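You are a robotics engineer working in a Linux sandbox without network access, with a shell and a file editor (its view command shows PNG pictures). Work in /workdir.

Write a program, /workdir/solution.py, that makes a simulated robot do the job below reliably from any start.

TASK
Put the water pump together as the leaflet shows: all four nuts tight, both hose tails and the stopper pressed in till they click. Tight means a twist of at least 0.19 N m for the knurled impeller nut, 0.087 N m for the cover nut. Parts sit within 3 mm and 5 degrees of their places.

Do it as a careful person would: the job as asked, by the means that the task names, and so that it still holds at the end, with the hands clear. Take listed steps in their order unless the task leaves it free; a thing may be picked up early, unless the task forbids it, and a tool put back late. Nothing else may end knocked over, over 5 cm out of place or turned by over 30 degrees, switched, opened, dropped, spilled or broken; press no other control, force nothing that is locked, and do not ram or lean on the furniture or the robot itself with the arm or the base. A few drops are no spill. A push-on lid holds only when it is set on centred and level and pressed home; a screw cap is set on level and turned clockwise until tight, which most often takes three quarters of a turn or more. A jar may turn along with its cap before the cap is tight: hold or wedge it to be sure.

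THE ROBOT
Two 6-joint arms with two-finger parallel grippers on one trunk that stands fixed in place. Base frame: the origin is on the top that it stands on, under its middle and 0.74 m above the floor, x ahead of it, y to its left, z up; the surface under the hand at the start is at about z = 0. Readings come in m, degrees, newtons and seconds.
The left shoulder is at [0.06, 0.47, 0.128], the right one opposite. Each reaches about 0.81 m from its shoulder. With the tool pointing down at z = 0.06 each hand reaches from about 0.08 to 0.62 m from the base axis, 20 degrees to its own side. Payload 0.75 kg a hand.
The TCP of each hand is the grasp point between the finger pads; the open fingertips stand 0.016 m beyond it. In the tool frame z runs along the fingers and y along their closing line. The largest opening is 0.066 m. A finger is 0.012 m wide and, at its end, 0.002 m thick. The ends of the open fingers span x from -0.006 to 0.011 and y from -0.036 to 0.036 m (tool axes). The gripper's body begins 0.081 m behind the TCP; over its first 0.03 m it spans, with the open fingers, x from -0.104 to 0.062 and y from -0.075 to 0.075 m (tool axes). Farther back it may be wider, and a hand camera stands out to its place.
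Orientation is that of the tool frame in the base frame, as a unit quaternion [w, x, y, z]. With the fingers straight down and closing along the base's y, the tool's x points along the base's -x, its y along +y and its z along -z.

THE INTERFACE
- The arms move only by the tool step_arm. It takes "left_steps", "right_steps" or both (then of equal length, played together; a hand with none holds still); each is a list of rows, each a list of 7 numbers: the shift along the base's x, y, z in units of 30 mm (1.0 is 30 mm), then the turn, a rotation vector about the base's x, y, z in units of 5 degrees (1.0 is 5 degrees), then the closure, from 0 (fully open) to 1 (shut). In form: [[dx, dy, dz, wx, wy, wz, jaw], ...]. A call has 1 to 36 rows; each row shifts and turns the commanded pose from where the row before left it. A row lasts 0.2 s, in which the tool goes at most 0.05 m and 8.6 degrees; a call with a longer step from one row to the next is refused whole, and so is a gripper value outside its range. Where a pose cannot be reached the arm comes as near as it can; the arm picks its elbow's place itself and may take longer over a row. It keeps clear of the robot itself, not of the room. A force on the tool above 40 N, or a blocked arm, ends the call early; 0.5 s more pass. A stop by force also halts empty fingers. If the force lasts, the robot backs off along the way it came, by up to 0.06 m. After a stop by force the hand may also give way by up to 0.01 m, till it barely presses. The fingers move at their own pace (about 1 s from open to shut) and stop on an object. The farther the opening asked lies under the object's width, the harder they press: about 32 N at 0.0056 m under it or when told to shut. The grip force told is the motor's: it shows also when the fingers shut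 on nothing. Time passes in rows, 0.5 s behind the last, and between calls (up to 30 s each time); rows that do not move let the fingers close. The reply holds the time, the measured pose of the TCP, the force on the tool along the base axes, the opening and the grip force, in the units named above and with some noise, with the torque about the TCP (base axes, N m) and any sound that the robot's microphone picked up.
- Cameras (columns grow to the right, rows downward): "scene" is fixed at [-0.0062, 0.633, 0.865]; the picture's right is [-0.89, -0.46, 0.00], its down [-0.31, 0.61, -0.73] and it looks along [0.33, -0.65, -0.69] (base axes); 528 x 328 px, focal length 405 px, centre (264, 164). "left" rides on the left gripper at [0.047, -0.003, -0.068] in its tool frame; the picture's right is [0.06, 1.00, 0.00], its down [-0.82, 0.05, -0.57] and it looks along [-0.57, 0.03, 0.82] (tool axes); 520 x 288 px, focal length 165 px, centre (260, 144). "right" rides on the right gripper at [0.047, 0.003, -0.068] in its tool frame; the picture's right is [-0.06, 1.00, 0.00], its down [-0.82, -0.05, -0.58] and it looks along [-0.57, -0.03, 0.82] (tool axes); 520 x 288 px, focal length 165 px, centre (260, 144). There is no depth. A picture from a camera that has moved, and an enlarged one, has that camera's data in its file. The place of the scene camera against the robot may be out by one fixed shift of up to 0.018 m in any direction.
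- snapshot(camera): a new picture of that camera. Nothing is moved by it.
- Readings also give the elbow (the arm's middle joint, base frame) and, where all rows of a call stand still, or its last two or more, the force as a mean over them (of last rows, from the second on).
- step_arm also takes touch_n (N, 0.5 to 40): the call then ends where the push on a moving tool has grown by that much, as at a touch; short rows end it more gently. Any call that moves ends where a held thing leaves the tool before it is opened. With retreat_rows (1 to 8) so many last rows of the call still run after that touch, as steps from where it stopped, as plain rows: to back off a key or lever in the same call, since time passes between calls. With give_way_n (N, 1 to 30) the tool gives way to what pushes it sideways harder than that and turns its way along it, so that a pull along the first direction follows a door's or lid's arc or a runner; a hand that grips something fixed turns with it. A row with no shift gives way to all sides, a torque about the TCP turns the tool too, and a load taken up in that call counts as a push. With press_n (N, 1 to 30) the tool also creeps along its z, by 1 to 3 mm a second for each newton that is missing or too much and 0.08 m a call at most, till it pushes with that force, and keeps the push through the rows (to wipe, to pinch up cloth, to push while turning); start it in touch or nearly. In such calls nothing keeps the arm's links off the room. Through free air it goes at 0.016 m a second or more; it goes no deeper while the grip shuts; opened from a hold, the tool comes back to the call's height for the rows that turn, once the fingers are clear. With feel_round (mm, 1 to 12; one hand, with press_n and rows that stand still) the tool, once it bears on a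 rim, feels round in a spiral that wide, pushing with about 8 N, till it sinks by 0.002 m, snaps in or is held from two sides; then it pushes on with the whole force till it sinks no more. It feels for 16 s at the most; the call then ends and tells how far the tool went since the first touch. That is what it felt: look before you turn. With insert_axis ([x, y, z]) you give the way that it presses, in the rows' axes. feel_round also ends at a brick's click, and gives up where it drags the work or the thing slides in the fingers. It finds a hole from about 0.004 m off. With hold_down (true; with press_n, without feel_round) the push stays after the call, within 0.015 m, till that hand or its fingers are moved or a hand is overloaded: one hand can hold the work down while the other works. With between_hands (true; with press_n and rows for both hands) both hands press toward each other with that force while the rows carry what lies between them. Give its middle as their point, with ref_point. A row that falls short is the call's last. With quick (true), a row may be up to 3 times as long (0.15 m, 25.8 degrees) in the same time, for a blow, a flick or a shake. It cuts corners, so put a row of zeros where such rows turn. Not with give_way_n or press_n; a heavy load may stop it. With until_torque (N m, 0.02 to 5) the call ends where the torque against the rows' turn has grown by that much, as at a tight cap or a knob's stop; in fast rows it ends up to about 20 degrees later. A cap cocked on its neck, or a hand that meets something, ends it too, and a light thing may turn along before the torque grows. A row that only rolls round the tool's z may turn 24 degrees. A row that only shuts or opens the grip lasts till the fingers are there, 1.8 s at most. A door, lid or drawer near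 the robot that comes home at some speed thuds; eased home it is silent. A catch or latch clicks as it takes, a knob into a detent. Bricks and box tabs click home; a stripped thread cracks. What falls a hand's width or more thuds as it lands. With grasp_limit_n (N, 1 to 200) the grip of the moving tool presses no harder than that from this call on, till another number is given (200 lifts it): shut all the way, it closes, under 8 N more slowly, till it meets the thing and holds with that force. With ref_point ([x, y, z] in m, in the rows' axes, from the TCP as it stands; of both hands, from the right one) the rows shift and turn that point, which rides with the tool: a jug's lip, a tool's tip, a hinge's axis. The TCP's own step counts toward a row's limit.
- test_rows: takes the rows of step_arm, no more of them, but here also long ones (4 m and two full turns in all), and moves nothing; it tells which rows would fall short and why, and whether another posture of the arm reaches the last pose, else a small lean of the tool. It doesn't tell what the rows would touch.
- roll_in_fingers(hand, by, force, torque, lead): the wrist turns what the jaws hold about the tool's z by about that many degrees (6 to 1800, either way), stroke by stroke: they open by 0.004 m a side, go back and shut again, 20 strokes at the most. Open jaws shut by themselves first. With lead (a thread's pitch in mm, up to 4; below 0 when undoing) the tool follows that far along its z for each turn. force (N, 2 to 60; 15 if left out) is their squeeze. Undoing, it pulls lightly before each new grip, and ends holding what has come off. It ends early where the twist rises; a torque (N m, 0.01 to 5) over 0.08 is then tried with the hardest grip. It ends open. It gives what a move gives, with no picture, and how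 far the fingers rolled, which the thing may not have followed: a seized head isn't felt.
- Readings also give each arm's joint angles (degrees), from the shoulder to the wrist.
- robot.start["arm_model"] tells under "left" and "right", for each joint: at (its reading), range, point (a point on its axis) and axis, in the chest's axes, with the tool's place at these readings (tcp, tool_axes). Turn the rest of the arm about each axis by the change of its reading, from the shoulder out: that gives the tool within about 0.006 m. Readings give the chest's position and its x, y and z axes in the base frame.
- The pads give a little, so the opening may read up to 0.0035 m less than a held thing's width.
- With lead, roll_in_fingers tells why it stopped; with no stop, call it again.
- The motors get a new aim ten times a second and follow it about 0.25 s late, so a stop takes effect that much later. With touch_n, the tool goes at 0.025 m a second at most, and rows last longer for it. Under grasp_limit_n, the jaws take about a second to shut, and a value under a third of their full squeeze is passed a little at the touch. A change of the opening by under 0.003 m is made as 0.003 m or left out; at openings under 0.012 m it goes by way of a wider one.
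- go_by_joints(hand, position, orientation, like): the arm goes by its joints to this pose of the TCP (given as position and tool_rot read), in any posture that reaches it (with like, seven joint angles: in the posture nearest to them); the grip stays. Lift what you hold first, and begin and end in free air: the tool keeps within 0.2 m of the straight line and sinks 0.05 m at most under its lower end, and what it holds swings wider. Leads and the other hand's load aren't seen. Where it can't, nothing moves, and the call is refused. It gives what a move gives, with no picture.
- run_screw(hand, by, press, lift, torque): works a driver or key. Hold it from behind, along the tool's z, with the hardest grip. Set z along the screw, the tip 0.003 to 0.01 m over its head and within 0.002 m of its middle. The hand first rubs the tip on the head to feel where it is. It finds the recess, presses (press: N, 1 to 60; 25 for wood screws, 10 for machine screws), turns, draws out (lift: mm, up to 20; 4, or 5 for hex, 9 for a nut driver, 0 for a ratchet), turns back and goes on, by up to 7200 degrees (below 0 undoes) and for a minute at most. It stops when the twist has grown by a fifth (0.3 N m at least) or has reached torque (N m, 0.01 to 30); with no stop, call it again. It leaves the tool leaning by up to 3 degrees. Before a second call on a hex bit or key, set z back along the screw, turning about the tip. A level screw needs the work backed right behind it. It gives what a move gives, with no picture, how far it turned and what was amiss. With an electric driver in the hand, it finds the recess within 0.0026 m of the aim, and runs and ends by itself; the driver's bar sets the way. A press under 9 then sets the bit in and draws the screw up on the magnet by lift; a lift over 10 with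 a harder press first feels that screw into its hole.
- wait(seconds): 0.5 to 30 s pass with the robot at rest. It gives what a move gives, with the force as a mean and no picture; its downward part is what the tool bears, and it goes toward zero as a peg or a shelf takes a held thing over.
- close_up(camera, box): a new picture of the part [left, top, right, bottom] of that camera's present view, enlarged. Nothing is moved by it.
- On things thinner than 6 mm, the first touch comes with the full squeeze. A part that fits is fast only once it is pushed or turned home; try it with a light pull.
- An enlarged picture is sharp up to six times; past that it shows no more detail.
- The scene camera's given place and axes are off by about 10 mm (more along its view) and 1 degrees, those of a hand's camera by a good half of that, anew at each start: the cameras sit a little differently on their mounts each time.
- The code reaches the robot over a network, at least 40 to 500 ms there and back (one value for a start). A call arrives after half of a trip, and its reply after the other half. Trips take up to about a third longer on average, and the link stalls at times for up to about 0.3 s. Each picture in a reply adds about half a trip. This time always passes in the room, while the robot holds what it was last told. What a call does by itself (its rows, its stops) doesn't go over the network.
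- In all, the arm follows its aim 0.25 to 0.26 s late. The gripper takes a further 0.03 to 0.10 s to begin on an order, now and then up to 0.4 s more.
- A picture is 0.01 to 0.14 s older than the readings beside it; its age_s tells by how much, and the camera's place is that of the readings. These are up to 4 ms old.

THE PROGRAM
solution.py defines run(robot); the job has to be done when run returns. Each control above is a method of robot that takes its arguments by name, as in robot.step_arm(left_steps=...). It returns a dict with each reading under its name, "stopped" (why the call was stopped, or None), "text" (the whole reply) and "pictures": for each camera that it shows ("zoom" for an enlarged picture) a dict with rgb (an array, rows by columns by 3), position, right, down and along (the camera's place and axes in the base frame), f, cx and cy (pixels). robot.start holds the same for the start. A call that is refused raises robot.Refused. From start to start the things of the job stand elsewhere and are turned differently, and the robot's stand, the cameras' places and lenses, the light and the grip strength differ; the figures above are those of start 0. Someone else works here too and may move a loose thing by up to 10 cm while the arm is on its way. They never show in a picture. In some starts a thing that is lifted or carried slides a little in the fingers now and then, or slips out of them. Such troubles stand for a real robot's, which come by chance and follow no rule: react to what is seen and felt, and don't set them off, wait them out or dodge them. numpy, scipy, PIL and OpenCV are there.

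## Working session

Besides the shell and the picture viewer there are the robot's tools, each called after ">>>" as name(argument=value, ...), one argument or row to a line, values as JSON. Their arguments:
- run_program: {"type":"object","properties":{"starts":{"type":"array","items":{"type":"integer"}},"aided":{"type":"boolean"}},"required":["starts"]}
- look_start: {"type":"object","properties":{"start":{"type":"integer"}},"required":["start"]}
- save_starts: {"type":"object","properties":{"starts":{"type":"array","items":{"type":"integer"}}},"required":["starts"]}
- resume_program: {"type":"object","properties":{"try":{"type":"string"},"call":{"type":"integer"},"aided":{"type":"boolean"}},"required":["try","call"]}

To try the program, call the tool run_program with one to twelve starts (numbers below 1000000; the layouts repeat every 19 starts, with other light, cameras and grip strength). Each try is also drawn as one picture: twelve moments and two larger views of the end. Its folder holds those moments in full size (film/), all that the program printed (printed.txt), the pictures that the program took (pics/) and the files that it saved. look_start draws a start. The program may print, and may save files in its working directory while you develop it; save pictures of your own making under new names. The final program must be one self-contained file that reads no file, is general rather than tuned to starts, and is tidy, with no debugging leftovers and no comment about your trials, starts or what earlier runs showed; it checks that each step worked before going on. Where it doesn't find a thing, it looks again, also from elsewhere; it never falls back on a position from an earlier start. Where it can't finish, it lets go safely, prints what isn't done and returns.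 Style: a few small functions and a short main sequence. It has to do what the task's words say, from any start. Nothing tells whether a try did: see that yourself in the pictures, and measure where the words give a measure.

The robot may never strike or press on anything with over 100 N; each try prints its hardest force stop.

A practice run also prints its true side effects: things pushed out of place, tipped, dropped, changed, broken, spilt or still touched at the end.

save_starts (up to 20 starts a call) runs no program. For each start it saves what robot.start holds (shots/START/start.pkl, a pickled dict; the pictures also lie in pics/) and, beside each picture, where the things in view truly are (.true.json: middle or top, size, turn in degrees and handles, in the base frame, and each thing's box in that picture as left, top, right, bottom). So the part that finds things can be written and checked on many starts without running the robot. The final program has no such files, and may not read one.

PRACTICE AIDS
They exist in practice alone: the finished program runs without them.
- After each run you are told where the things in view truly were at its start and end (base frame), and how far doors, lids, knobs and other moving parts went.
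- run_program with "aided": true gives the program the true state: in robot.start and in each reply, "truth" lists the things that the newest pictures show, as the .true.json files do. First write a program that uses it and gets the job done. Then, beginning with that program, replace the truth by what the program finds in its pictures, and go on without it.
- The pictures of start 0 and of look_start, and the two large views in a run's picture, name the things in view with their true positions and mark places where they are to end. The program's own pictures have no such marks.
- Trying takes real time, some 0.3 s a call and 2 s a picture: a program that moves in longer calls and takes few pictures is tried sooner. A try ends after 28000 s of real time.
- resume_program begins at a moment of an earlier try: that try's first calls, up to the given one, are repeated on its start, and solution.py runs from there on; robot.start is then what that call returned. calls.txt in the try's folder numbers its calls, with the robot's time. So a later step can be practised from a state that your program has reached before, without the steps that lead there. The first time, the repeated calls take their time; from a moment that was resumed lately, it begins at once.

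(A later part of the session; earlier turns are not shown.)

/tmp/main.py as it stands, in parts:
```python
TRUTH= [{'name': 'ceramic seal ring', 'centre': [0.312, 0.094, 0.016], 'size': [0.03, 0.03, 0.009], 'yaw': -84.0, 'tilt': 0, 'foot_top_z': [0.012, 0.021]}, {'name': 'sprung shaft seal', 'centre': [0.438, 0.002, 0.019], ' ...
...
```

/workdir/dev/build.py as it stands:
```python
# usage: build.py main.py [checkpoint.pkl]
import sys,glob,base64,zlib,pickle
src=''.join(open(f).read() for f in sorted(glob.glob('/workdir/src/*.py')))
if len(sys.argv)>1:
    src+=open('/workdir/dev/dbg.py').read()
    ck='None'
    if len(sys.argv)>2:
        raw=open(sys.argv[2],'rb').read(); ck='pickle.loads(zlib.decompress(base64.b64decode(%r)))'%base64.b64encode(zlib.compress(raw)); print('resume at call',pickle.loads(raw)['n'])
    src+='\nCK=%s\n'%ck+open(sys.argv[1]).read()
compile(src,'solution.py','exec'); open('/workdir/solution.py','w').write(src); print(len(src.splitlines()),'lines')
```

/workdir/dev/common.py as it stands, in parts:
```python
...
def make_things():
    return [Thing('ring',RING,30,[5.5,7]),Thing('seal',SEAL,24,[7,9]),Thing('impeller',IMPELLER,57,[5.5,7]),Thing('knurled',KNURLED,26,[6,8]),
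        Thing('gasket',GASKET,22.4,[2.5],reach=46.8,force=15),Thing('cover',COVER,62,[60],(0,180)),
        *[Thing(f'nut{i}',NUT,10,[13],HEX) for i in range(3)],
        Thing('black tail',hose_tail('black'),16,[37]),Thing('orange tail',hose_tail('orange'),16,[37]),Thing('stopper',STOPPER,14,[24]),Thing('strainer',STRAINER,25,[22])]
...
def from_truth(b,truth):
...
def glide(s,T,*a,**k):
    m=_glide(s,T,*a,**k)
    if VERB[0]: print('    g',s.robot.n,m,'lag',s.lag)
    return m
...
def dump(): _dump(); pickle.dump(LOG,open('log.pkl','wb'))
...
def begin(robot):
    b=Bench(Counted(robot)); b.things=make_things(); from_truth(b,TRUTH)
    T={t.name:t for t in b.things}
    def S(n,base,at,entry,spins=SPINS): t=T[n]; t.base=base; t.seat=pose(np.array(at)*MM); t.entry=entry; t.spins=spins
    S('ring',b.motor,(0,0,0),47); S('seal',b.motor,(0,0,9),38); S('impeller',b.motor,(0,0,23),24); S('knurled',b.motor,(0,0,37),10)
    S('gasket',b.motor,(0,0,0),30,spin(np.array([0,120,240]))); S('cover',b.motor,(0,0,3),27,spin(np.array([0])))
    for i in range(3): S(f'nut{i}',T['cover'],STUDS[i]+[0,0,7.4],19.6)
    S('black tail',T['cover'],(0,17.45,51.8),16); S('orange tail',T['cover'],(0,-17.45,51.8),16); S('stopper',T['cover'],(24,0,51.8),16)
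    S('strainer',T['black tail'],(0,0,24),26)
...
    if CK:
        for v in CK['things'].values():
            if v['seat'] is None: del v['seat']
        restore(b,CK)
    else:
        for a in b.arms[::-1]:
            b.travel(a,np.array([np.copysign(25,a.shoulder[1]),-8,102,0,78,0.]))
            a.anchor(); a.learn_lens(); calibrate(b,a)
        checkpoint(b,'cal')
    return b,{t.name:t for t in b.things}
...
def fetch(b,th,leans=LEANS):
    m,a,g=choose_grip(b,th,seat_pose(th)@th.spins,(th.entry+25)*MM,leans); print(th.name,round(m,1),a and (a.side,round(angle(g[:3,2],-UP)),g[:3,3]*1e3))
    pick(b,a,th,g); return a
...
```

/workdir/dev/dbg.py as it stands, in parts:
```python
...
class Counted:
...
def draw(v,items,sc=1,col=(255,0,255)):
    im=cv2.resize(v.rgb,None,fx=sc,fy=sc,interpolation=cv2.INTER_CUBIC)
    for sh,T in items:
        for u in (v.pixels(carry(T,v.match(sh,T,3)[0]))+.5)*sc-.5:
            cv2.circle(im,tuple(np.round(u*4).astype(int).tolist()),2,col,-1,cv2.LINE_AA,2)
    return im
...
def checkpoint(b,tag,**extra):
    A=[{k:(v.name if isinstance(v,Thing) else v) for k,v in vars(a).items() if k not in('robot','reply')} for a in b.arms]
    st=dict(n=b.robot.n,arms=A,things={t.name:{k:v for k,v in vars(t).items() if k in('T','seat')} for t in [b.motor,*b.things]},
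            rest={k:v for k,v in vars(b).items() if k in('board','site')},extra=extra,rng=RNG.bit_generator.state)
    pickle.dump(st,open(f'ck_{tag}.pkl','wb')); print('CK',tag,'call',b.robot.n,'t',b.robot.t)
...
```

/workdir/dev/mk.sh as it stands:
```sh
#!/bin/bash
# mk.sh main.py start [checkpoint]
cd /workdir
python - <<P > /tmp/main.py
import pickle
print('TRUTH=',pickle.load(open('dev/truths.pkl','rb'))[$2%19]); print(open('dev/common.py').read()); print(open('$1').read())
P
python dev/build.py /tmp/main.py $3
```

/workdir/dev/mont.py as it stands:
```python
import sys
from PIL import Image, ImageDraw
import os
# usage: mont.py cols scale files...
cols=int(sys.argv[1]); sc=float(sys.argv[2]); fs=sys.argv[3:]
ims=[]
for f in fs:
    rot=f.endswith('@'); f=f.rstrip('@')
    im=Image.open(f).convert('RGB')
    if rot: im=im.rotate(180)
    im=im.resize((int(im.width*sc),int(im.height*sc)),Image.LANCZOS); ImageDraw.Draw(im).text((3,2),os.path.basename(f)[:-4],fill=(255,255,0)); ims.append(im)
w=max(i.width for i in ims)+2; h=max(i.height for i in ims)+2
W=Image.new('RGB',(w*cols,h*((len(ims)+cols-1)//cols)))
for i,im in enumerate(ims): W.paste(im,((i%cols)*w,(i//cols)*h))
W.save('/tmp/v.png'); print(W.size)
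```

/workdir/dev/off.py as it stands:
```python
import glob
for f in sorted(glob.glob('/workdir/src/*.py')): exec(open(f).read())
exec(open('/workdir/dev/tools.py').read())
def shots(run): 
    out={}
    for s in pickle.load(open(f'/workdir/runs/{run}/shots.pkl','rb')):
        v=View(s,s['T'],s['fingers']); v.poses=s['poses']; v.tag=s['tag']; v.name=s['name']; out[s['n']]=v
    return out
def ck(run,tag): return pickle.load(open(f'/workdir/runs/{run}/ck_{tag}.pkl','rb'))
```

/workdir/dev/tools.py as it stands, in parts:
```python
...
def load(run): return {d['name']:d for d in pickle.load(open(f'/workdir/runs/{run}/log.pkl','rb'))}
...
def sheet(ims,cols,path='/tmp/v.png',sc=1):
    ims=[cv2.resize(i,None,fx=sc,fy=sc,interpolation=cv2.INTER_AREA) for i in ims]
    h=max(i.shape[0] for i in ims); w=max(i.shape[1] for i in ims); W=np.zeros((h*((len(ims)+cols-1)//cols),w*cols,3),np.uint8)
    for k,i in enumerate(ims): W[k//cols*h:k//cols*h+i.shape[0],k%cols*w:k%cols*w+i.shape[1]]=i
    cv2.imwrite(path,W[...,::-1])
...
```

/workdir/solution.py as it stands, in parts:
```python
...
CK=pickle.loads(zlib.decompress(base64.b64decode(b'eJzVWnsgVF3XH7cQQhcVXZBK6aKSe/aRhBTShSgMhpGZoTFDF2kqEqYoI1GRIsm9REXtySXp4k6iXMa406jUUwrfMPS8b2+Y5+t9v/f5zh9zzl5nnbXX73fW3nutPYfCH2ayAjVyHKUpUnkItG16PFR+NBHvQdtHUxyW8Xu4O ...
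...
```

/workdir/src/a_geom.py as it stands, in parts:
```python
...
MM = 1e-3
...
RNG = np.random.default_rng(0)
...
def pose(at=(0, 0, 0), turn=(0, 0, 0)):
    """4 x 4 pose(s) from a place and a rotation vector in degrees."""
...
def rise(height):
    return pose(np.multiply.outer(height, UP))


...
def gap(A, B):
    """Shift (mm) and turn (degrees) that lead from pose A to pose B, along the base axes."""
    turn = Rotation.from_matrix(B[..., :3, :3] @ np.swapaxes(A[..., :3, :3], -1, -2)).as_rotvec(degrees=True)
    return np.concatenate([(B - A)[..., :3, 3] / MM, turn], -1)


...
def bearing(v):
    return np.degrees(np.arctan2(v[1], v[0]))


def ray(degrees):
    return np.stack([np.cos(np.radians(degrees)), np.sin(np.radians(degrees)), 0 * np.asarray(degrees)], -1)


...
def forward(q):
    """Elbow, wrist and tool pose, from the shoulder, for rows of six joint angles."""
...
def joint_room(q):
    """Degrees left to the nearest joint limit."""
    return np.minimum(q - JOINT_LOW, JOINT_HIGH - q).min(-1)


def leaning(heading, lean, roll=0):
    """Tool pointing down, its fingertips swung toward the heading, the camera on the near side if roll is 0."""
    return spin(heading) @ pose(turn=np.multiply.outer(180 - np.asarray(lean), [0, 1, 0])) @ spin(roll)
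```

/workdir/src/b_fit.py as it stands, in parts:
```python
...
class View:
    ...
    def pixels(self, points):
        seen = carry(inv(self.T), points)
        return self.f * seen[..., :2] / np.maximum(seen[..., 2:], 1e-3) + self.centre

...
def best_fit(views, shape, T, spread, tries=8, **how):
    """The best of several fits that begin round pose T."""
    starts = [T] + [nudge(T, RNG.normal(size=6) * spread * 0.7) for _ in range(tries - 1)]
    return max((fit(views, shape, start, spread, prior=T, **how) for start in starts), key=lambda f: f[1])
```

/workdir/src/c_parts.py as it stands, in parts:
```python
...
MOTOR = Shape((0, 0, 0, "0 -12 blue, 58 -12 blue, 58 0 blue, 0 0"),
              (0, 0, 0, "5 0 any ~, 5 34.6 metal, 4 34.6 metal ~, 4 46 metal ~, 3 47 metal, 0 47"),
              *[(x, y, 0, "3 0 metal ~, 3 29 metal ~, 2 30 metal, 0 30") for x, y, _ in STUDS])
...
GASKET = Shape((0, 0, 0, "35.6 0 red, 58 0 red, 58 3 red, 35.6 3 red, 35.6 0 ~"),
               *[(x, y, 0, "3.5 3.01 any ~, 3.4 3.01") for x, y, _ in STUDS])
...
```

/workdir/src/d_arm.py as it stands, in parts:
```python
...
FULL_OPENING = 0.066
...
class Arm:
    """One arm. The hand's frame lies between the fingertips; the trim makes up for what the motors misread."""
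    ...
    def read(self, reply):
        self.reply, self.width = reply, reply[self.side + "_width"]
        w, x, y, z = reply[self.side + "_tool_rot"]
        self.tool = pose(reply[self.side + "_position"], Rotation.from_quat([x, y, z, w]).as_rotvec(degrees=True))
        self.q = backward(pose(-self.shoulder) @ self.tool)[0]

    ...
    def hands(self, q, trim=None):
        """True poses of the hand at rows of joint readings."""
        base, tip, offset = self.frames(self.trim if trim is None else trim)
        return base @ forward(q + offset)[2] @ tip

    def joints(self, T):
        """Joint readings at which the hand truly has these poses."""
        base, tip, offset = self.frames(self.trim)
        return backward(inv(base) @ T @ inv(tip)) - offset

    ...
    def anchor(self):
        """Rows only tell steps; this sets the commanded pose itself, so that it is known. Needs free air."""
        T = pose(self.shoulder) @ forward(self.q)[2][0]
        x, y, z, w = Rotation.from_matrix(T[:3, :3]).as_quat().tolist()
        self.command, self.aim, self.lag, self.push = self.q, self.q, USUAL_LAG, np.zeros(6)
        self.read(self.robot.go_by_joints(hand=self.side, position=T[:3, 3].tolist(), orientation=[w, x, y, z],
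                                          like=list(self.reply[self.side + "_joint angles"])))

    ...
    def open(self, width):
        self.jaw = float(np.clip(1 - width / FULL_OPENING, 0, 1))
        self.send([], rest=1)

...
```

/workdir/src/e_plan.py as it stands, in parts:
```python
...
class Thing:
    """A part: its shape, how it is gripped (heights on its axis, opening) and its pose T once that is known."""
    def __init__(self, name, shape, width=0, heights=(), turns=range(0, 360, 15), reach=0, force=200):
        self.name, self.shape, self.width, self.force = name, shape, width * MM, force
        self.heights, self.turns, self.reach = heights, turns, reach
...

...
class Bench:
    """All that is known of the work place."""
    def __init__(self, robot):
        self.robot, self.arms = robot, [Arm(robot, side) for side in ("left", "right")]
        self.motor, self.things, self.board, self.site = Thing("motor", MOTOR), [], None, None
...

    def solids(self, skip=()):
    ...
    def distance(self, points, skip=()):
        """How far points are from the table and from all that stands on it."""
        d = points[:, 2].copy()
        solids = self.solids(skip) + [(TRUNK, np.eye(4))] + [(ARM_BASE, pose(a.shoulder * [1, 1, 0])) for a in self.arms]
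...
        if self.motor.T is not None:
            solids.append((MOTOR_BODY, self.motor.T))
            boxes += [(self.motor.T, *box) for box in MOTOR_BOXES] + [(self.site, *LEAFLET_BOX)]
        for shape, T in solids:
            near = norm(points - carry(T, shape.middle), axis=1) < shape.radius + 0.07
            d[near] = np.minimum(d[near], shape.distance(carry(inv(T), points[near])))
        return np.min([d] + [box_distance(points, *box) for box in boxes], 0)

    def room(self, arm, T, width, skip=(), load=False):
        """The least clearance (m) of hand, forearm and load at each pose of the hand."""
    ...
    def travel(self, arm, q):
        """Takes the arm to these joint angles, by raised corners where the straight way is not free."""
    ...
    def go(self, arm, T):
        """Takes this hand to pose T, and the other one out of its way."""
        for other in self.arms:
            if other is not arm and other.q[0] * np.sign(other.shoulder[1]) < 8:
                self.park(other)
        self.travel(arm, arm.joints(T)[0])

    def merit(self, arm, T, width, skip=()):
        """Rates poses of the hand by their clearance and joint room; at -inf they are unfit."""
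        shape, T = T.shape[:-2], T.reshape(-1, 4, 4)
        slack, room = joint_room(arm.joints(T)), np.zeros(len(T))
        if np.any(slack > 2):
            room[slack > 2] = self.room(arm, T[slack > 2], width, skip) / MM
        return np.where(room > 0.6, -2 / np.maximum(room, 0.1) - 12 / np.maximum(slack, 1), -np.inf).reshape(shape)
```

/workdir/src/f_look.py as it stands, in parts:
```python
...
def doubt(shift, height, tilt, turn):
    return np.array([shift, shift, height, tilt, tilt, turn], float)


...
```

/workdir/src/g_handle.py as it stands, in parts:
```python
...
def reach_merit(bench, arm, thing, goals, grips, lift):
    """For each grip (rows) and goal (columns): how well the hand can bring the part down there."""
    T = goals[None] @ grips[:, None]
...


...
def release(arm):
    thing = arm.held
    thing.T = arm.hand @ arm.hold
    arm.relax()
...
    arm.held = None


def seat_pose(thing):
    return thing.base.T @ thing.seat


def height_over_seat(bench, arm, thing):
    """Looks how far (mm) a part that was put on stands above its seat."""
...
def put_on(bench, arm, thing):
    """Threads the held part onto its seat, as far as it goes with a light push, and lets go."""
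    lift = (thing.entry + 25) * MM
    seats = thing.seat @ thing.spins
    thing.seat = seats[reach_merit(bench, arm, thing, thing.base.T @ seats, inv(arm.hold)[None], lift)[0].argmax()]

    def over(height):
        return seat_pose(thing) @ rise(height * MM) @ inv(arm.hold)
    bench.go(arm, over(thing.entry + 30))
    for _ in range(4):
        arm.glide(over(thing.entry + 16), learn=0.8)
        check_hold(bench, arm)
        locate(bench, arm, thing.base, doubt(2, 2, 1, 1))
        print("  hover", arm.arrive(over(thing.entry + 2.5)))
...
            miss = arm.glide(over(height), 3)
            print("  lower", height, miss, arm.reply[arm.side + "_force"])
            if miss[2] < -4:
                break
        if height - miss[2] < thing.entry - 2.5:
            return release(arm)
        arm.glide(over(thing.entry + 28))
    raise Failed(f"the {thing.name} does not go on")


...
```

```bash
cd /workdir && python - <<'E'
import re
s=open('src/g_handle.py').read()
s=s.replace('''    return sum(bench.merit(arm, rise(h) @ T, thing.width + 0.006, [thing]) for h in (0, lift))''','''    return sum(bench.merit(arm, rise(h) @ T, thing.width + 0.003, [thing]) for h in (thing.let_go * MM, lift))''')
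s=s.replace('''        for height in [*np.arange(thing.entry - 7, 1, -9), -1]:''','''        for height in [*np.arange(thing.entry - 7, thing.let_go + 1, -9), thing.let_go - 1]:''')
s=s.replace('''def lower(arm, goal, heights):
    """Brings the held part down the goal's axis, stage by stage."""
    for h in heights:
        left = arm.glide(goal @ rise(h * MM) @ inv(arm.hold), 3, learn=0)
        print("  lower", h, left, arm.reply[arm.side + "_force"], arm.width)


''','')
s=s.replace("arm.open(min(thing.width + 0.007, FULL_OPENING))","arm.open(min(thing.width + (0.004 if thing.let_go else 0.007), FULL_OPENING))")
open('src/g_handle.py','w').write(s)
s=open('src/e_plan.py').read()
s=s.replace("self.T, self.seat = None, None","self.T, self.seat, self.let_go = None, None, 0")
s=s.replace("        boxes = [self.board] if self.board else []\n","        boxes = ([self.board] if self.board else []) + self.boxes\n")
s=s.replace("        self.motor, self.things, self.board, self.site = Thing(\"motor\", MOTOR), [], None, None\n","        self.motor, self.things, self.board, self.site = Thing(\"motor\", MOTOR), [], None, None\n        self.boxes = []\n")
open('src/e_plan.py','w').write(s)
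s=open('dev/common.py').read()
s=s.replace("    if CK:\n","    T['gasket'].let_go=25.5\n    b.boxes=[(b.site,(0.07+x,0.245,-0.119),(0.006,0.066,0.006)) for x in (-.03,.03)]+[(b.site,(0.17,-0.135,-0.11),(0.017,0.052,0.015)),(b.site,(0.17,-0.25,-0.11),(0.008,0.067,0.008))]\n    if CK:\n")
open('dev/common.py','w').write(s)
E
cat > dev/m8.py <<'E'
def main(b,T):
    for n in ('impeller','knurled'): T[n].T=seat_pose(T[n])
    th=T['gasket']; a=fetch(b,th); checkpoint(b,'gpick'); put_on(b,a,th); a.glide(rise(0.05)@a.hand,5); height_over_seat(b,a,th); checkpoint(b,'gasket')
    th=T['cover']; a=fetch(b,th); checkpoint(b,'cpick'); put_on(b,a,th); a.glide(rise(0.05)@a.hand,5); height_over_seat(b,a,th); checkpoint(b,'cover')
E
dev/mk.sh dev/m8.py 0 runs/029_start0/ck_knurl.pkl
```

```text
resume at call 323
965 lines
```

>>> resume_program(
  try="029_start0",
  call=323,
)

```text
start 0: the program ran to its end; ended at 520 s after 17 calls; force stops 0; side effects: none; picture: runs/030_start0/film.png
truly, at the start (base frame, m): ceramic seal ring middle [0.312, 0.094, 0.016], turned -84.0 degrees; sprung shaft seal middle [0.438, 0.002, 0.019], turned -85.0 degrees; brass impeller middle [0.202, 0.141, 0.019], turned 12.0 degrees; pump gasket middle [0.4, 0.095, 0.026], turned -90.0 degrees; pump cover middle [0.364, -0.424, 0.046], turned -46.0 degrees; inlet strainer middle [0.369, -0.277, 0.028], turned 25.0 degrees; knurled impeller nut middle [0.48, -0.179, 0.018], turned 180.0 degrees; cover nut middle [0.282, 0.016, 0.017], turned -177.0 degrees; cover nut middle [0.422, -0.238, 0.017], turned -177.0 degrees; cover nut middle [0.495, -0.133, 0.017], turned -176.0 degrees; black hose tail middle [0.17, -0.347, 0.014], turned 62.0 degrees; orange hose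 tail middle [0.491, -0.069, 0.026], turned 33.0 degrees; priming stopper middle [0.203, -0.145, 0.019], turned 133.0 degrees; pump motor middle [0.33, -0.15, 0.098], turned -90.0 degrees; pump work board middle [0.475, -0.15, 0.006], turned -90.0 degrees; nut driver middle [0.5, -0.35, 0.027], turned -90.0 degrees
truly, at the end (base frame, m): brass impeller middle [0.33, -0.15, 0.166], turned -2.0 degrees; pump gasket middle [0.421, 0.107, 0.026], turned -91.0 degrees; pump cover middle [0.364, -0.424, 0.046], turned -46.0 degrees; knurled impeller nut middle [0.33, -0.15, 0.179], turned 103.0 degrees; cover nut middle [0.282, 0.016, 0.017], turned -174.0 degrees; black hose tail middle [0.17, -0.347, 0.014], turned 62.0 degrees; orange hose tail middle [0.491, -0.069, 0.026], turned 34.0 degrees; priming stopper middle [0.203, -0.145, 0.019], turned 133.0 degrees; gasket rest middle [0.402, 0.095, 0.018], turned -90.0 degrees; pump motor middle [0.33, -0.15, 0.098], turned -90.0 degrees; pump work board middle [0.475, -0.15, 0.006], turned -90.0 degrees; pump leaflet middle [0.644, -0.02, 0.145], turned -90.0 degrees; nut driver middle [0.5, -0.35, 0.027], turned -90.0 degrees
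gasket -6.5 ('right', 30, array([ 13.1, -44.9,   0.8]))
  327 gasket 0.95 [-3.6  2.  -1.1 -0.2 -0.1  0.6]
  329 gasket 0.33 [ 0.4  1.3  0.2  2.6 -2.1 -1.8]
  shut 0.0 24.6 [-3.6 -6.5 -6.9 -1.1  1.1 -0.8]
Traceback (most recent call last):
  File "solution.py", line 943, in run
    try: main(*begin(robot))
         ~~~~^^^^^^^^^^^^^^^
  File "solution.py", line 963, in main
    th=T['gasket']; a=fetch(b,th); checkpoint(b,'gpick'); put_on(b,a,th); a.glide(rise(0.05)@a.hand,5); height_over_seat(b,a,th); checkpoint(b,'gasket')
                      ~~~~~^^^^^^
  File "solution.py", line 949, in fetch
    pick(b,a,th,g); return a
    ~~~~^^^^^^^^^^
  File "solution.py", line 760, in pick
    check_hold(bench, arm)
    ~~~~~~~~~~^^^^^^^^^^^^
  File "solution.py", line 722, in check_hold
    raise Failed(f"the {thing.name} is not in the fingers")
<run_path>.Failed: the gasket is not in the fingers
```

```bash
cd /workdir/runs/030_start0 && ls; tail -18 calls.txt; python ../../dev/mont.py 2 1.3 s0327_gasket.png s0329_gasket.png; python - <<'E'
import pickle,numpy as np
np.set_printoptions(precision=1,suppress=True,linewidth=170)
for l in pickle.load(open('log.pkl','rb')): print(l['n'],l['q'],l['aim']-l['q'],l['F'])
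E
```

```text
calls.txt
film
film.png
log.pkl
pics
printed.txt
s0327_gasket.png
s0329_gasket.png
shots.pkl
solution.py
323 483.6 s close_up
324 485.9 s step_arm
325 493.9 s step_arm
326 496.1 s step_arm
327 496.3 s close_up
328 498.6 s step_arm
329 498.8 s close_up
330 501.0 s step_arm
331 502.3 s step_arm
332 504.5 s step_arm
333 505.7 s step_arm
334 507.4 s step_arm
335 508.6 s step_arm
336 510.3 s step_arm
337 511.6 s step_arm
338 513.2 s step_arm
339 517.1 s step_arm
340 520.2 s step_arm
(1356, 376)
324 [ 49.5  24.7  63.4   0.6  94.  111.2] [ 0.  -1.5 -0.4 -0.2  0.3  0.3] [-2.0, -1.7, -2.7]
326 [  64.6   53.9   51.2  -25.9   59.2 -117.6] [-0.1 -1.9 -0.3  0.2  0.4 -0.3] [1.0, 1.0, 3.0]
328 [  64.2   56.5   49.2  -25.9   58.2 -118.3] [-0.4 -1.2  0.2 -0.1 -0.6  0. ] [-9.4, -16.2, 8.6]
330 [  64.1   56.4   51.2  -29.7   52.5 -112.2] [-0.4  0.4  0.2  0.1  0.  -0.2] [-3.5, 0.8, 13.5]
331 [  64.    55.2   53.1  -29.9   52.3 -111.9] [ 0.2 -0.4 -0.5  0.4  1.1 -0.5] [7.3, 13.9, 1.5]
332 [  63.7   56.3   51.5  -30.2   51.9 -112. ] [ 0.   0.5 -0.2  0.5  0.6 -0.4] [-10.1, -13.7, 14.9]
333 [  63.7   55.5   52.4  -29.7   53.  -112. ] [ 0.4 -0.7  0.1  0.2  0.4 -0.4] [7.3, 13.8, 3.3]
334 [  63.8   56.4   51.1  -29.9   53.  -112.1] [-0.   0.4  0.2  0.2 -0.5 -0.3] [-12.7, -17.8, 17.8]
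335 [  63.6   55.7   52.1  -29.2   52.8 -112.7] [ 0.6 -0.9  0.4 -0.3  0.6  0.3] [8.8, 15.9, 3.8]
336 [  63.6   56.2   51.3  -29.5   52.8 -112.4] [ 0.1  0.6  0.  -0.2 -0.2  0. ] [-12.7, -20.0, 19.9]
337 [  63.6   55.8   52.1  -29.4   52.6 -112.7] [ 0.6 -0.9  0.5 -0.1  0.8  0.3] [9.3, 15.5, 5.3]
338 [  63.7   56.3   51.2  -29.6   52.8 -112.9] [ 0.1  0.5  0.2 -0.1 -0.2  0.5] [-13.3, -21.3, 20.9]
340 [  63.5   56.7   46.7  -27.4   57.5 -117. ] [ 0.3 -2.8 -0.6 -0.4  0.5 -0. ] [4.6, 9.8, -2.4]
```

View /tmp/v.png

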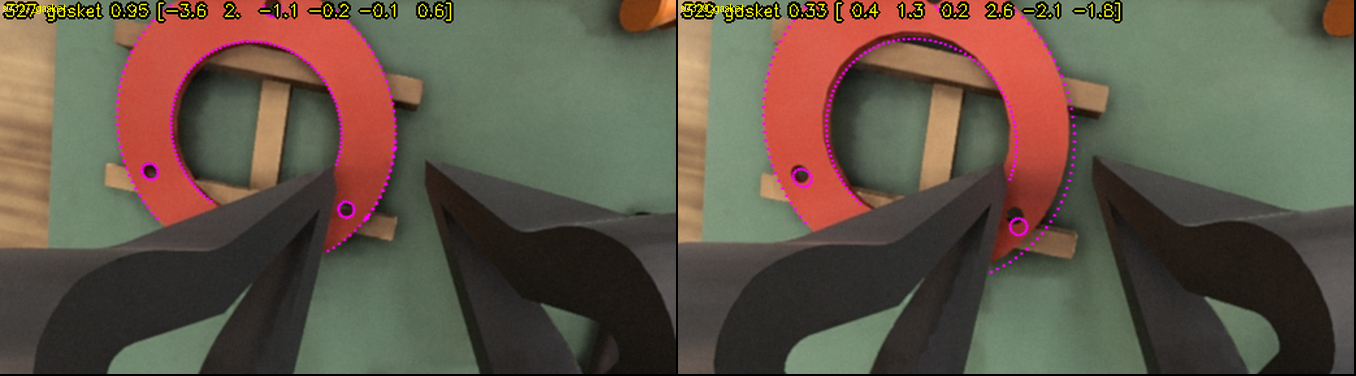

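```bash
cd /workdir && python - <<'E'
exec(open('dev/off.py').read())
S=shots('030_start0'); c=ck('029_start0','knurl'); A=c['arms'][1]
L={l['n']:l for l in pickle.load(open('runs/030_start0/log.pkl','rb'))}
class R: pass
a=Arm.__new__(Arm); vars(a).update(A)
for n in (327,329):
    v=S[n]; print(n,'moved since reply',gap(a.hands(L[n-1]['q'])[0]@a.lens,v.T))
T0=S[327].poses[0]
T,s=best_fit([S[329]],GASKET,T0,doubt(6,6,3,3),tries=30,reaches=(24,16,10,6,4,3)); print(s,gap(T0,T))
print(T0[:3,3],gap(pose(),T0)[3:])
sheet([draw(S[329],[(GASKET,T0)],2),draw(S[329],[(GASKET,T)],2)],1)
E
ls runs/030_start0/pics | tail -4; cat runs/030_start0/pics/*329*.json 2>/dev/null | head -30
```

```text
327 moved since reply [-0.45 -0.17 -1.62  0.1   0.2   0.1 ]
329 moved since reply [-0.16 -0.31 -0.14  0.2   0.13  0.1 ]
0.8880446480096915 [ 3.1   4.13  0.26  0.11 -0.06  0.39]
[0.4  0.1  0.02] [-0.2  -0.1   0.55]
375_zoom.json
375_zoom.png
377_zoom.json
377_zoom.png
```

View /tmp/v.png

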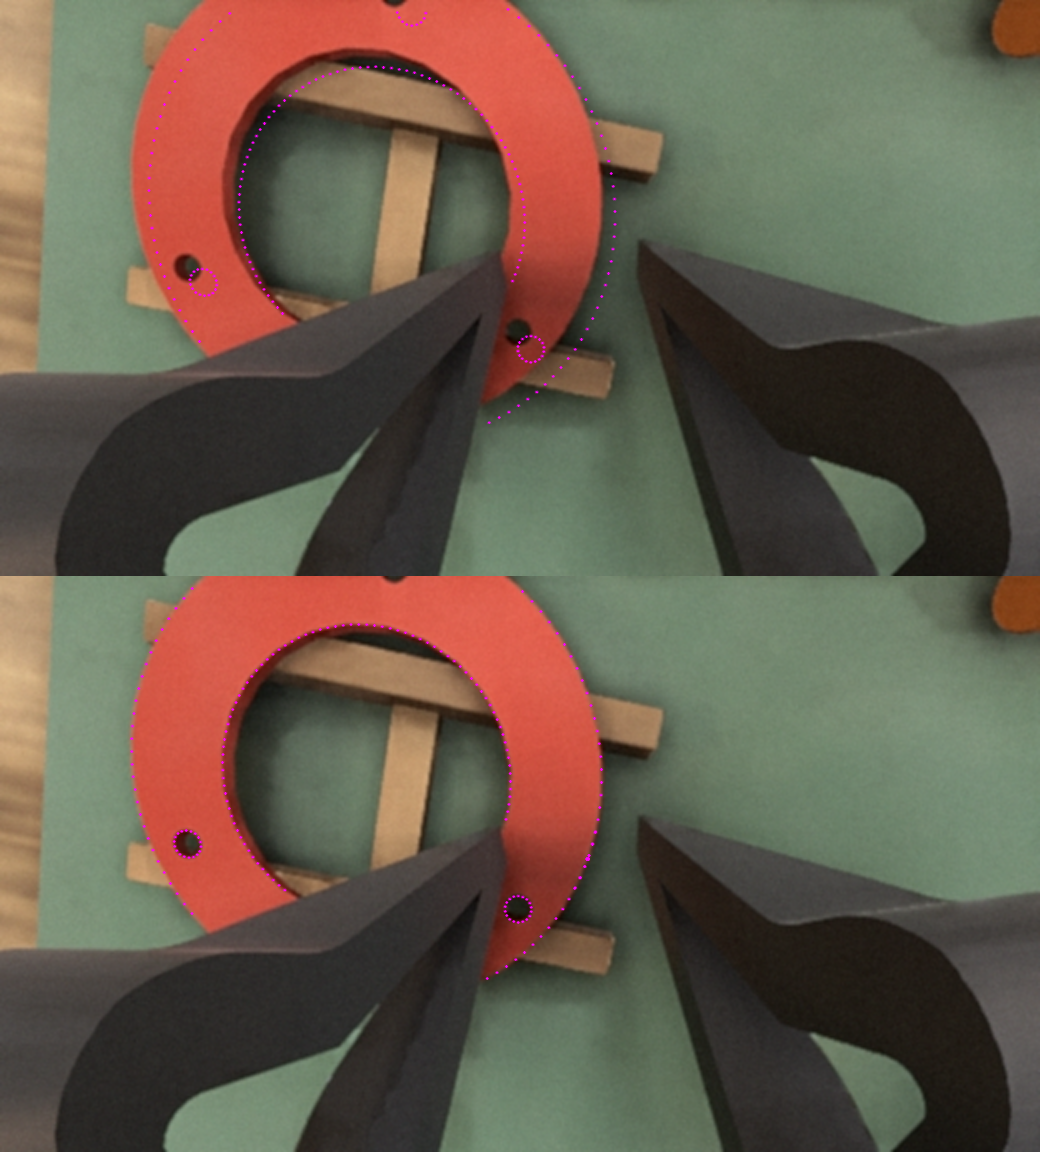

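```bash
cd /workdir && python - <<'E'
exec(open('dev/off.py').read())
S=shots('030_start0')
ims=[]
for n in (327,329):
    v=S[n]
    x,y=np.meshgrid(np.arange(0.33,0.47,0.0003),np.arange(0.19,0.0,-0.0003))
    px=v.pixels(np.c_[x.ravel(),y.ravel(),np.full(x.size,0.024)]).reshape(*x.shape,2).astype(np.float32)
    ims.append(cv2.remap(v.rgb,px,None,cv2.INTER_LINEAR))
ims.append((ims[0]//2+ims[1]//2))
sheet(ims,3)
E
ls runs/030_start0/film
```

```text
00_324s.png
01_342s.png
02_361s.png
03_361s.png
04_380s.png
05_401s.png
06_422s.png
07_445s.png
08_470s.png
09_470s.png
10_496s.png
11_520s.png
```

View /tmp/v.png

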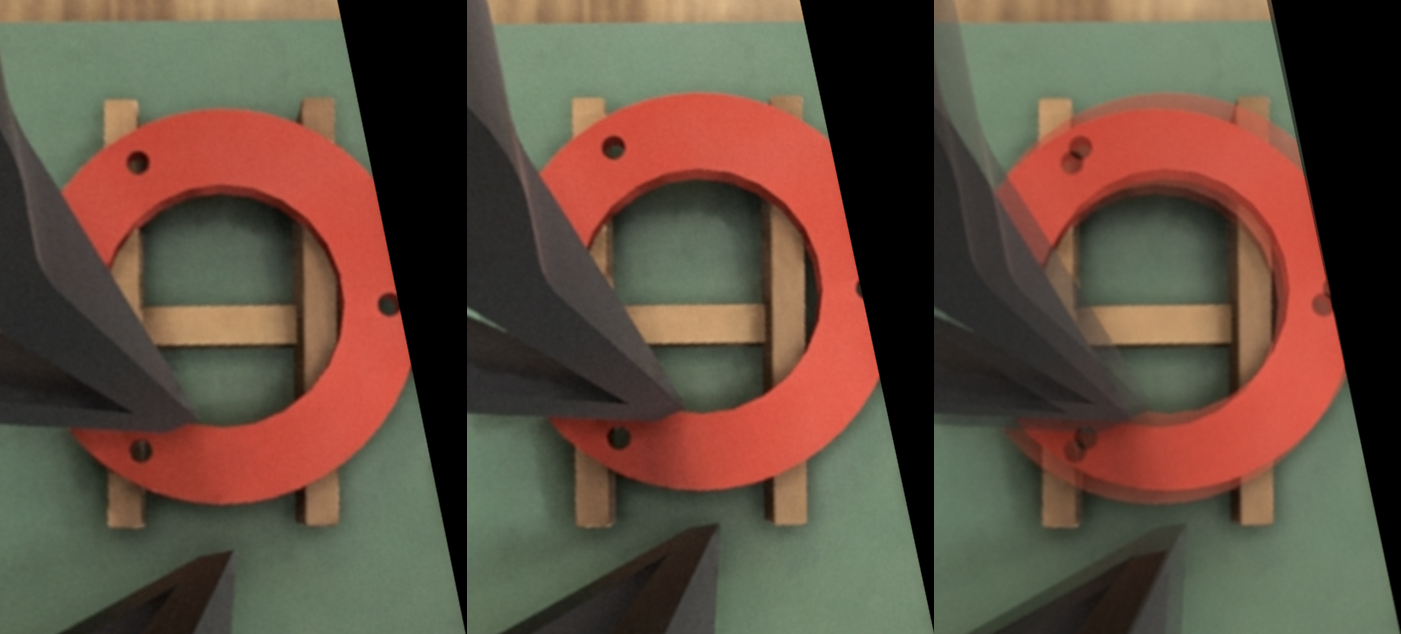

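View /workdir/runs/030_start0/film.png

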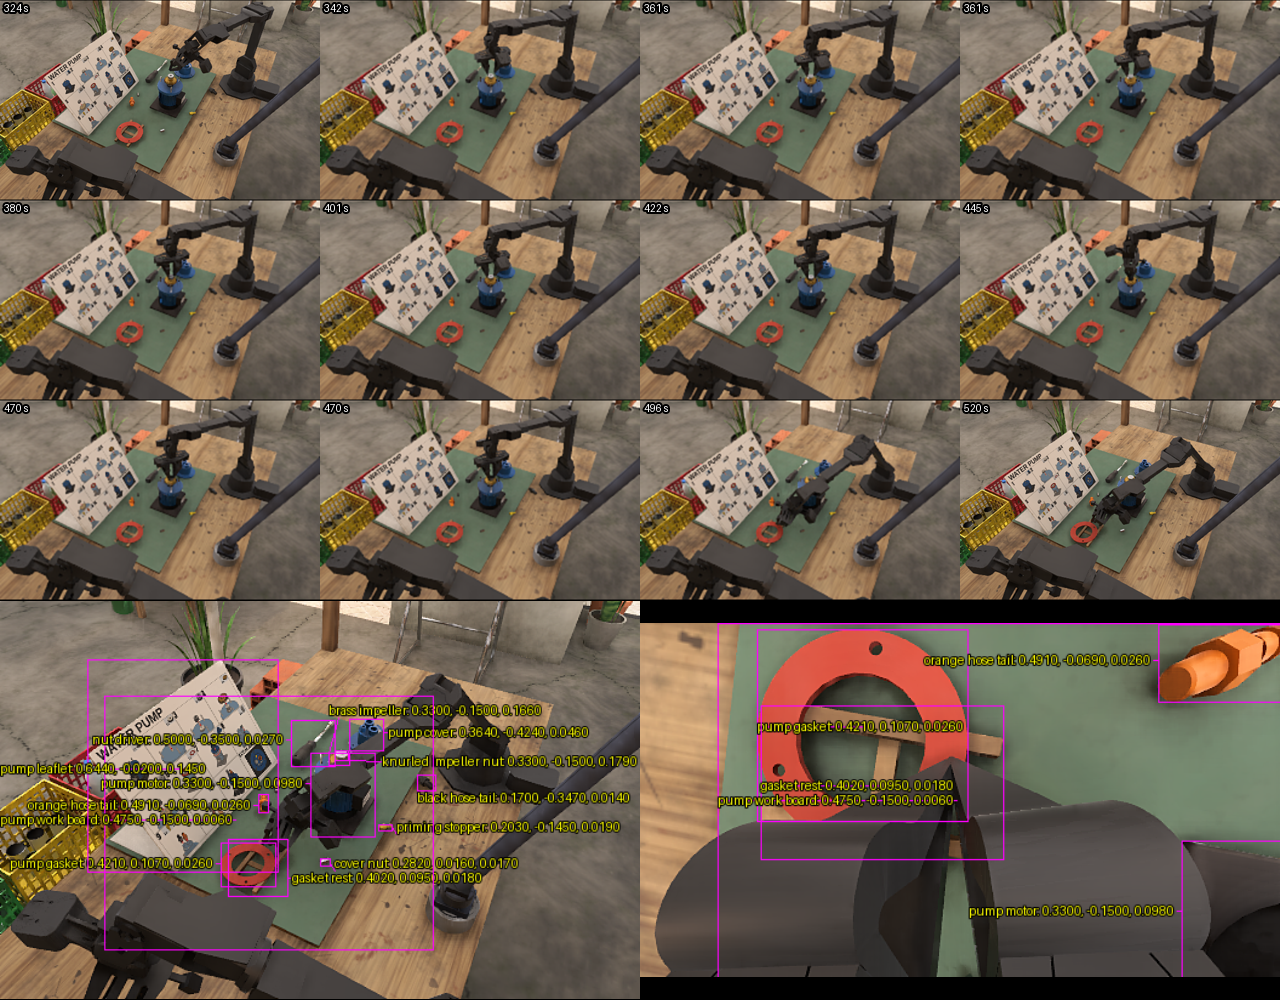

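```bash
cd /workdir && python - <<'E'
exec(open('dev/off.py').read())
rows=[]
for f in sorted(glob.glob('runs/0[123]*/log.pkl')):
    try: L=pickle.load(open(f,'rb'))
    except Exception as e: continue
    if not L or 'cmd' not in L[0]: continue
    for l in L:
        if 'push' in l: rows.append((f[5:15],l))
    print(f,len(L))
seen=set(); D=[]
for f,l in rows:
    k=(f[3:],l['n'],tuple(np.round(l['q'],2)))
    if k in seen: continue
    seen.add(k); D.append(l)
def feats(q):
    e,w,T=forward(q); u=ray(q[0])
    return np.array([e[0]@u,(w[0]-e[0])@u,(T[0,:3,3]-w[0])@u])
for j in (1,2):
  for side in ('left','right'):
    X=[];Y=[]
    for l in D:
        if l['side']!=side or abs(l['q'][j]-l['q0'][j])<2: continue
        X.append([*feats(l['q']),np.sign(l['push'][j]),1]); Y.append((l['cmd']-l['q'])[j])
    X=np.array(X);Y=np.array(Y)
    for cols in ([0,1,2,3,4],[0,1,2,3]):
        r=least_squares(lambda c:X[:,cols]@c-Y,np.zeros(len(cols)),loss='soft_l1',f_scale=.2)
        print(j,side,len(Y),r.x,np.percentile(np.abs(r.fun),[50,90,100]))
E
```

```text
runs/011_start0/log.pkl 30
runs/012_start1/log.pkl 6
runs/012_start2/log.pkl 6
runs/012_start3/log.pkl 6
runs/012_start7/log.pkl 6
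runs/024_start0/log.pkl 13
runs/025_start0/log.pkl 21
runs/026_start0/log.pkl 42
runs/027_start0/log.pkl 19
runs/028_start0/log.pkl 60
runs/029_start0/log.pkl 93
runs/030_start0/log.pkl 13Traceback (most recent call last):
  File "<stdin>", line 26, in <module>
    return func(*args, **kwargs)
    vector_fun = VectorFunction(
        fun_wrapped,
    ...<6 lines>...
        workers=workers
    )
    self._update_fun()
    ~~~~~~~~~~~~~~~~^^
    self.f = self.fun_wrapped(xp_copy(self.x))
             ~~~~~~~~~~~~~~~~^^^^^^^^^^^^^^^^^
    return np.atleast_1d(self.fun(x))
                         ~~~~~~~~^^^
    return self.f(x, *self.args, **self.kwargs)
           ~~~~~~^^^^^^^^^^^^^^^^^^^^^^^^^^^^^^
  File "<stdin>", line 26, in <lambda>
IndexError: too many indices for array: array is 1-dimensional, but 2 were indexed
```

```bash
cd /workdir && cat > dev/m9.py <<'E'
def run(robot):
  try:
    b=Bench(Counted(robot)); b.things=make_things(); from_truth(b,TRUTH)
    for a in b.arms[::-1]:
        b.travel(a,np.array([np.copysign(25,a.shoulder[1]),-8,102,0,78,0.])); a.anchor()
        n=0
        while n<30:
            p=np.array([RNG.uniform(0.12,0.5),np.sign(a.shoulder[1])*RNG.uniform(-0.15,0.5),RNG.uniform(0.09,0.25)])
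            T=leaning(bearing(p-a.shoulder)+RNG.uniform(-60,60),RNG.uniform(-20,50),RNG.uniform(-90,90)); T[:3,3]=p
            if joint_room(a.joints(T))[0]<8 or b.room(a,T,0.066)[0]<0.06 or b.room(a,rise(0.04)@T,0.066)[0]<0.06: continue
            try:
                b.go(a,rise(0.04)@T); a.glide(T); n+=1
            except Failed as e: print(e); a.anchor()
  except Exception: print(traceback.format_exc()[-700:])
  dump()
E
dev/mk.sh dev/m9.py 0
```

```text
976 lines
```

>>> run_program(
  starts=[0,19,38],
)

```text
start 0: the program ran to its end; ended at 429 s after 130 calls; force stops 0; side effects: none; picture: runs/031_start0/film.png
truly, at the start (base frame, m): ceramic seal ring middle [0.312, 0.094, 0.016], turned -84.0 degrees; sprung shaft seal middle [0.438, 0.002, 0.019], turned -85.0 degrees; brass impeller middle [0.202, 0.141, 0.019], turned 12.0 degrees; pump gasket middle [0.4, 0.095, 0.026], turned -90.0 degrees; pump cover middle [0.364, -0.424, 0.046], turned -46.0 degrees; inlet strainer middle [0.369, -0.277, 0.028], turned 25.0 degrees; knurled impeller nut middle [0.48, -0.179, 0.018], turned 180.0 degrees; cover nut middle [0.282, 0.016, 0.017], turned -177.0 degrees; cover nut middle [0.422, -0.238, 0.017], turned -177.0 degrees; cover nut middle [0.495, -0.133, 0.017], turned -176.0 degrees; black hose tail middle [0.17, -0.347, 0.014], turned 62.0 degrees; orange hose tail middle [0.491, -0.069, 0.026], turned 33.0 degrees; priming stopper middle [0.203, -0.145, 0.019], turned 133.0 degrees; pump motor middle [0.33, -0.15, 0.098], turned -90.0 degrees; pump work board middle [0.475, -0.15, 0.006], turned -90.0 degrees; nut driver middle [0.5, -0.35, 0.027], turned -90.0 degrees
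truly, at the end (base frame, m): ceramic seal ring middle [0.312, 0.094, 0.016], turned -84.0 degrees; sprung shaft seal middle [0.438, 0.002, 0.019], turned -85.0 degrees; brass impeller middle [0.202, 0.141, 0.019], turned 12.0 degrees; pump gasket middle [0.4, 0.095, 0.026], turned -90.0 degrees; pump cover middle [0.364, -0.424, 0.046], turned -46.0 degrees; inlet strainer middle [0.369, -0.277, 0.028], turned 25.0 degrees; knurled impeller nut middle [0.48, -0.179, 0.018], turned 180.0 degrees; cover nut middle [0.282, 0.016, 0.017], turned -177.0 degrees; cover nut middle [0.422, -0.238, 0.017], turned -177.0 degrees; cover nut middle [0.495, -0.133, 0.017], turned -176.0 degrees; black hose tail middle [0.17, -0.347, 0.014], turned 62.0 degrees; orange hose tail middle [0.491, -0.069, 0.026], turned 33.0 degrees; priming stopper middle [0.203, -0.145, 0.019], turned 133.0 degrees; gasket rest middle [0.4, 0.095, 0.018], turned -90.0 degrees; nut driver middle [0.5, -0.35, 0.027], turned -90.0 degrees
the right arm does not reach

start 19: the program ran to its end; ended at 424 s after 131 calls; force stops 0; side effects: none; picture: runs/031_start19/film.png
truly, at the start (base frame, m): ceramic seal ring middle [0.312, 0.094, 0.016], turned -84.0 degrees; sprung shaft seal middle [0.438, 0.002, 0.019], turned -85.0 degrees; brass impeller middle [0.202, 0.141, 0.019], turned 12.0 degrees; pump gasket middle [0.4, 0.095, 0.026], turned -90.0 degrees; pump cover middle [0.364, -0.424, 0.046], turned -46.0 degrees; inlet strainer middle [0.369, -0.277, 0.028], turned 25.0 degrees; knurled impeller nut middle [0.48, -0.179, 0.018], turned 180.0 degrees; cover nut middle [0.282, 0.016, 0.017], turned -177.0 degrees; cover nut middle [0.422, -0.238, 0.017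], turned -177.0 degrees; cover nut middle [0.495, -0.133, 0.017], turned -176.0 degrees; black hose tail middle [0.17, -0.347, 0.014], turned 62.0 degrees; orange hose tail middle [0.491, -0.069, 0.026], turned 33.0 degrees; priming stopper middle [0.203, -0.145, 0.019], turned 133.0 degrees; pump motor middle [0.33, -0.15, 0.098], turned -90.0 degrees; pump work board middle [0.475, -0.15, 0.006], turned -90.0 degrees; nut driver middle [0.5, -0.35, 0.027], turned -90.0 degrees
truly, at the end (base frame, m): ceramic seal ring middle [0.312, 0.094, 0.016], turned -84.0 degrees; sprung shaft seal middle [0.438, 0.002, 0.019], turned -85.0 degrees; brass impeller middle [0.202, 0.141, 0.019], turned 12.0 degrees; pump gasket middle [0.4, 0.095, 0.026], turned -90.0 degrees; pump cover middle [0.364, -0.424, 0.046], turned -46.0 degrees; inlet strainer middle [0.369, -0.277, 0.028], turned 25.0 degrees; knurled impeller nut middle [0.48, -0.179, 0.018], turned 180.0 degrees; cover nut middle [0.282, 0.016, 0.017], turned -177.0 degrees; cover nut middle [0.422, -0.238, 0.017], turned -177.0 degrees; cover nut middle [0.495, -0.133, 0.017], turned -176.0 degrees; black hose tail middle [0.17, -0.347, 0.014], turned 62.0 degrees; orange hose tail middle [0.491, -0.069, 0.026], turned 33.0 degrees; priming stopper middle [0.203, -0.145, 0.019], turned 133.0 degrees; gasket rest middle [0.4, 0.095, 0.018], turned -90.0 degrees; nut driver middle [0.5, -0.35, 0.027], turned -90.0 degrees
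the right arm does not reach

start 38: the program ran to its end; ended at 430 s after 131 calls; force stops 0; side effects: none; picture: runs/031_start38/film.png
truly, at the start (base frame, m): ceramic seal ring middle [0.312, 0.094, 0.016], turned -84.0 degrees; sprung shaft seal middle [0.438, 0.002, 0.019], turned -85.0 degrees; brass impeller middle [0.202, 0.141, 0.019], turned 12.0 degrees; pump gasket middle [0.4, 0.095, 0.026], turned -90.0 degrees; pump cover middle [0.364, -0.424, 0.046], turned -46.0 degrees; inlet strainer middle [0.369, -0.277, 0.028], turned 25.0 degrees; knurled impeller nut middle [0.48, -0.179, 0.018], turned 180.0 degrees; cover nut middle [0.282, 0.016, 0.017], turned -177.0 degrees; cover nut middle [0.422, -0.238, 0.017], turned -177.0 degrees; cover nut middle [0.495, -0.133, 0.017], turned -176.0 degrees; black hose tail middle [0.17, -0.347, 0.014], turned 62.0 degrees; orange hose tail middle [0.491, -0.069, 0.026], turned 33.0 degrees; priming stopper middle [0.203, -0.145, 0.019], turned 133.0 degrees; pump motor middle [0.33, -0.15, 0.098], turned -90.0 degrees; pump work board middle [0.475, -0.15, 0.006], turned -90.0 degrees; nut driver middle [0.5, -0.35, 0.027], turned -90.0 degrees
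truly, at the end (base frame, m): ceramic seal ring middle [0.312, 0.094, 0.016], turned -84.0 degrees; sprung shaft seal middle [0.438, 0.002, 0.019], turned -85.0 degrees; brass impeller middle [0.202, 0.141, 0.019], turned 12.0 degrees; pump gasket middle [0.4, 0.095, 0.026], turned -90.0 degrees; pump cover middle [0.364, -0.424, 0.046], turned -46.0 degrees; inlet strainer middle [0.369, -0.277, 0.028], turned 25.0 degrees; knurled impeller nut middle [0.48, -0.179, 0.018], turned 180.0 degrees; cover nut middle [0.282, 0.016, 0.017], turned -177.0 degrees; cover nut middle [0.422, -0.238, 0.017], turned -177.0 degrees; cover nut middle [0.495, -0.133, 0.017], turned -176.0 degrees; black hose tail middle [0.17, -0.347, 0.014], turned 62.0 degrees; orange hose tail middle [0.491, -0.069, 0.026], turned 33.0 degrees; priming stopper middle [0.203, -0.145, 0.019], turned 133.0 degrees; gasket rest middle [0.4, 0.095, 0.018], turned -90.0 degrees; nut driver middle [0.5, -0.35, 0.027], turned -90.0 degrees
the right arm does not reach
```

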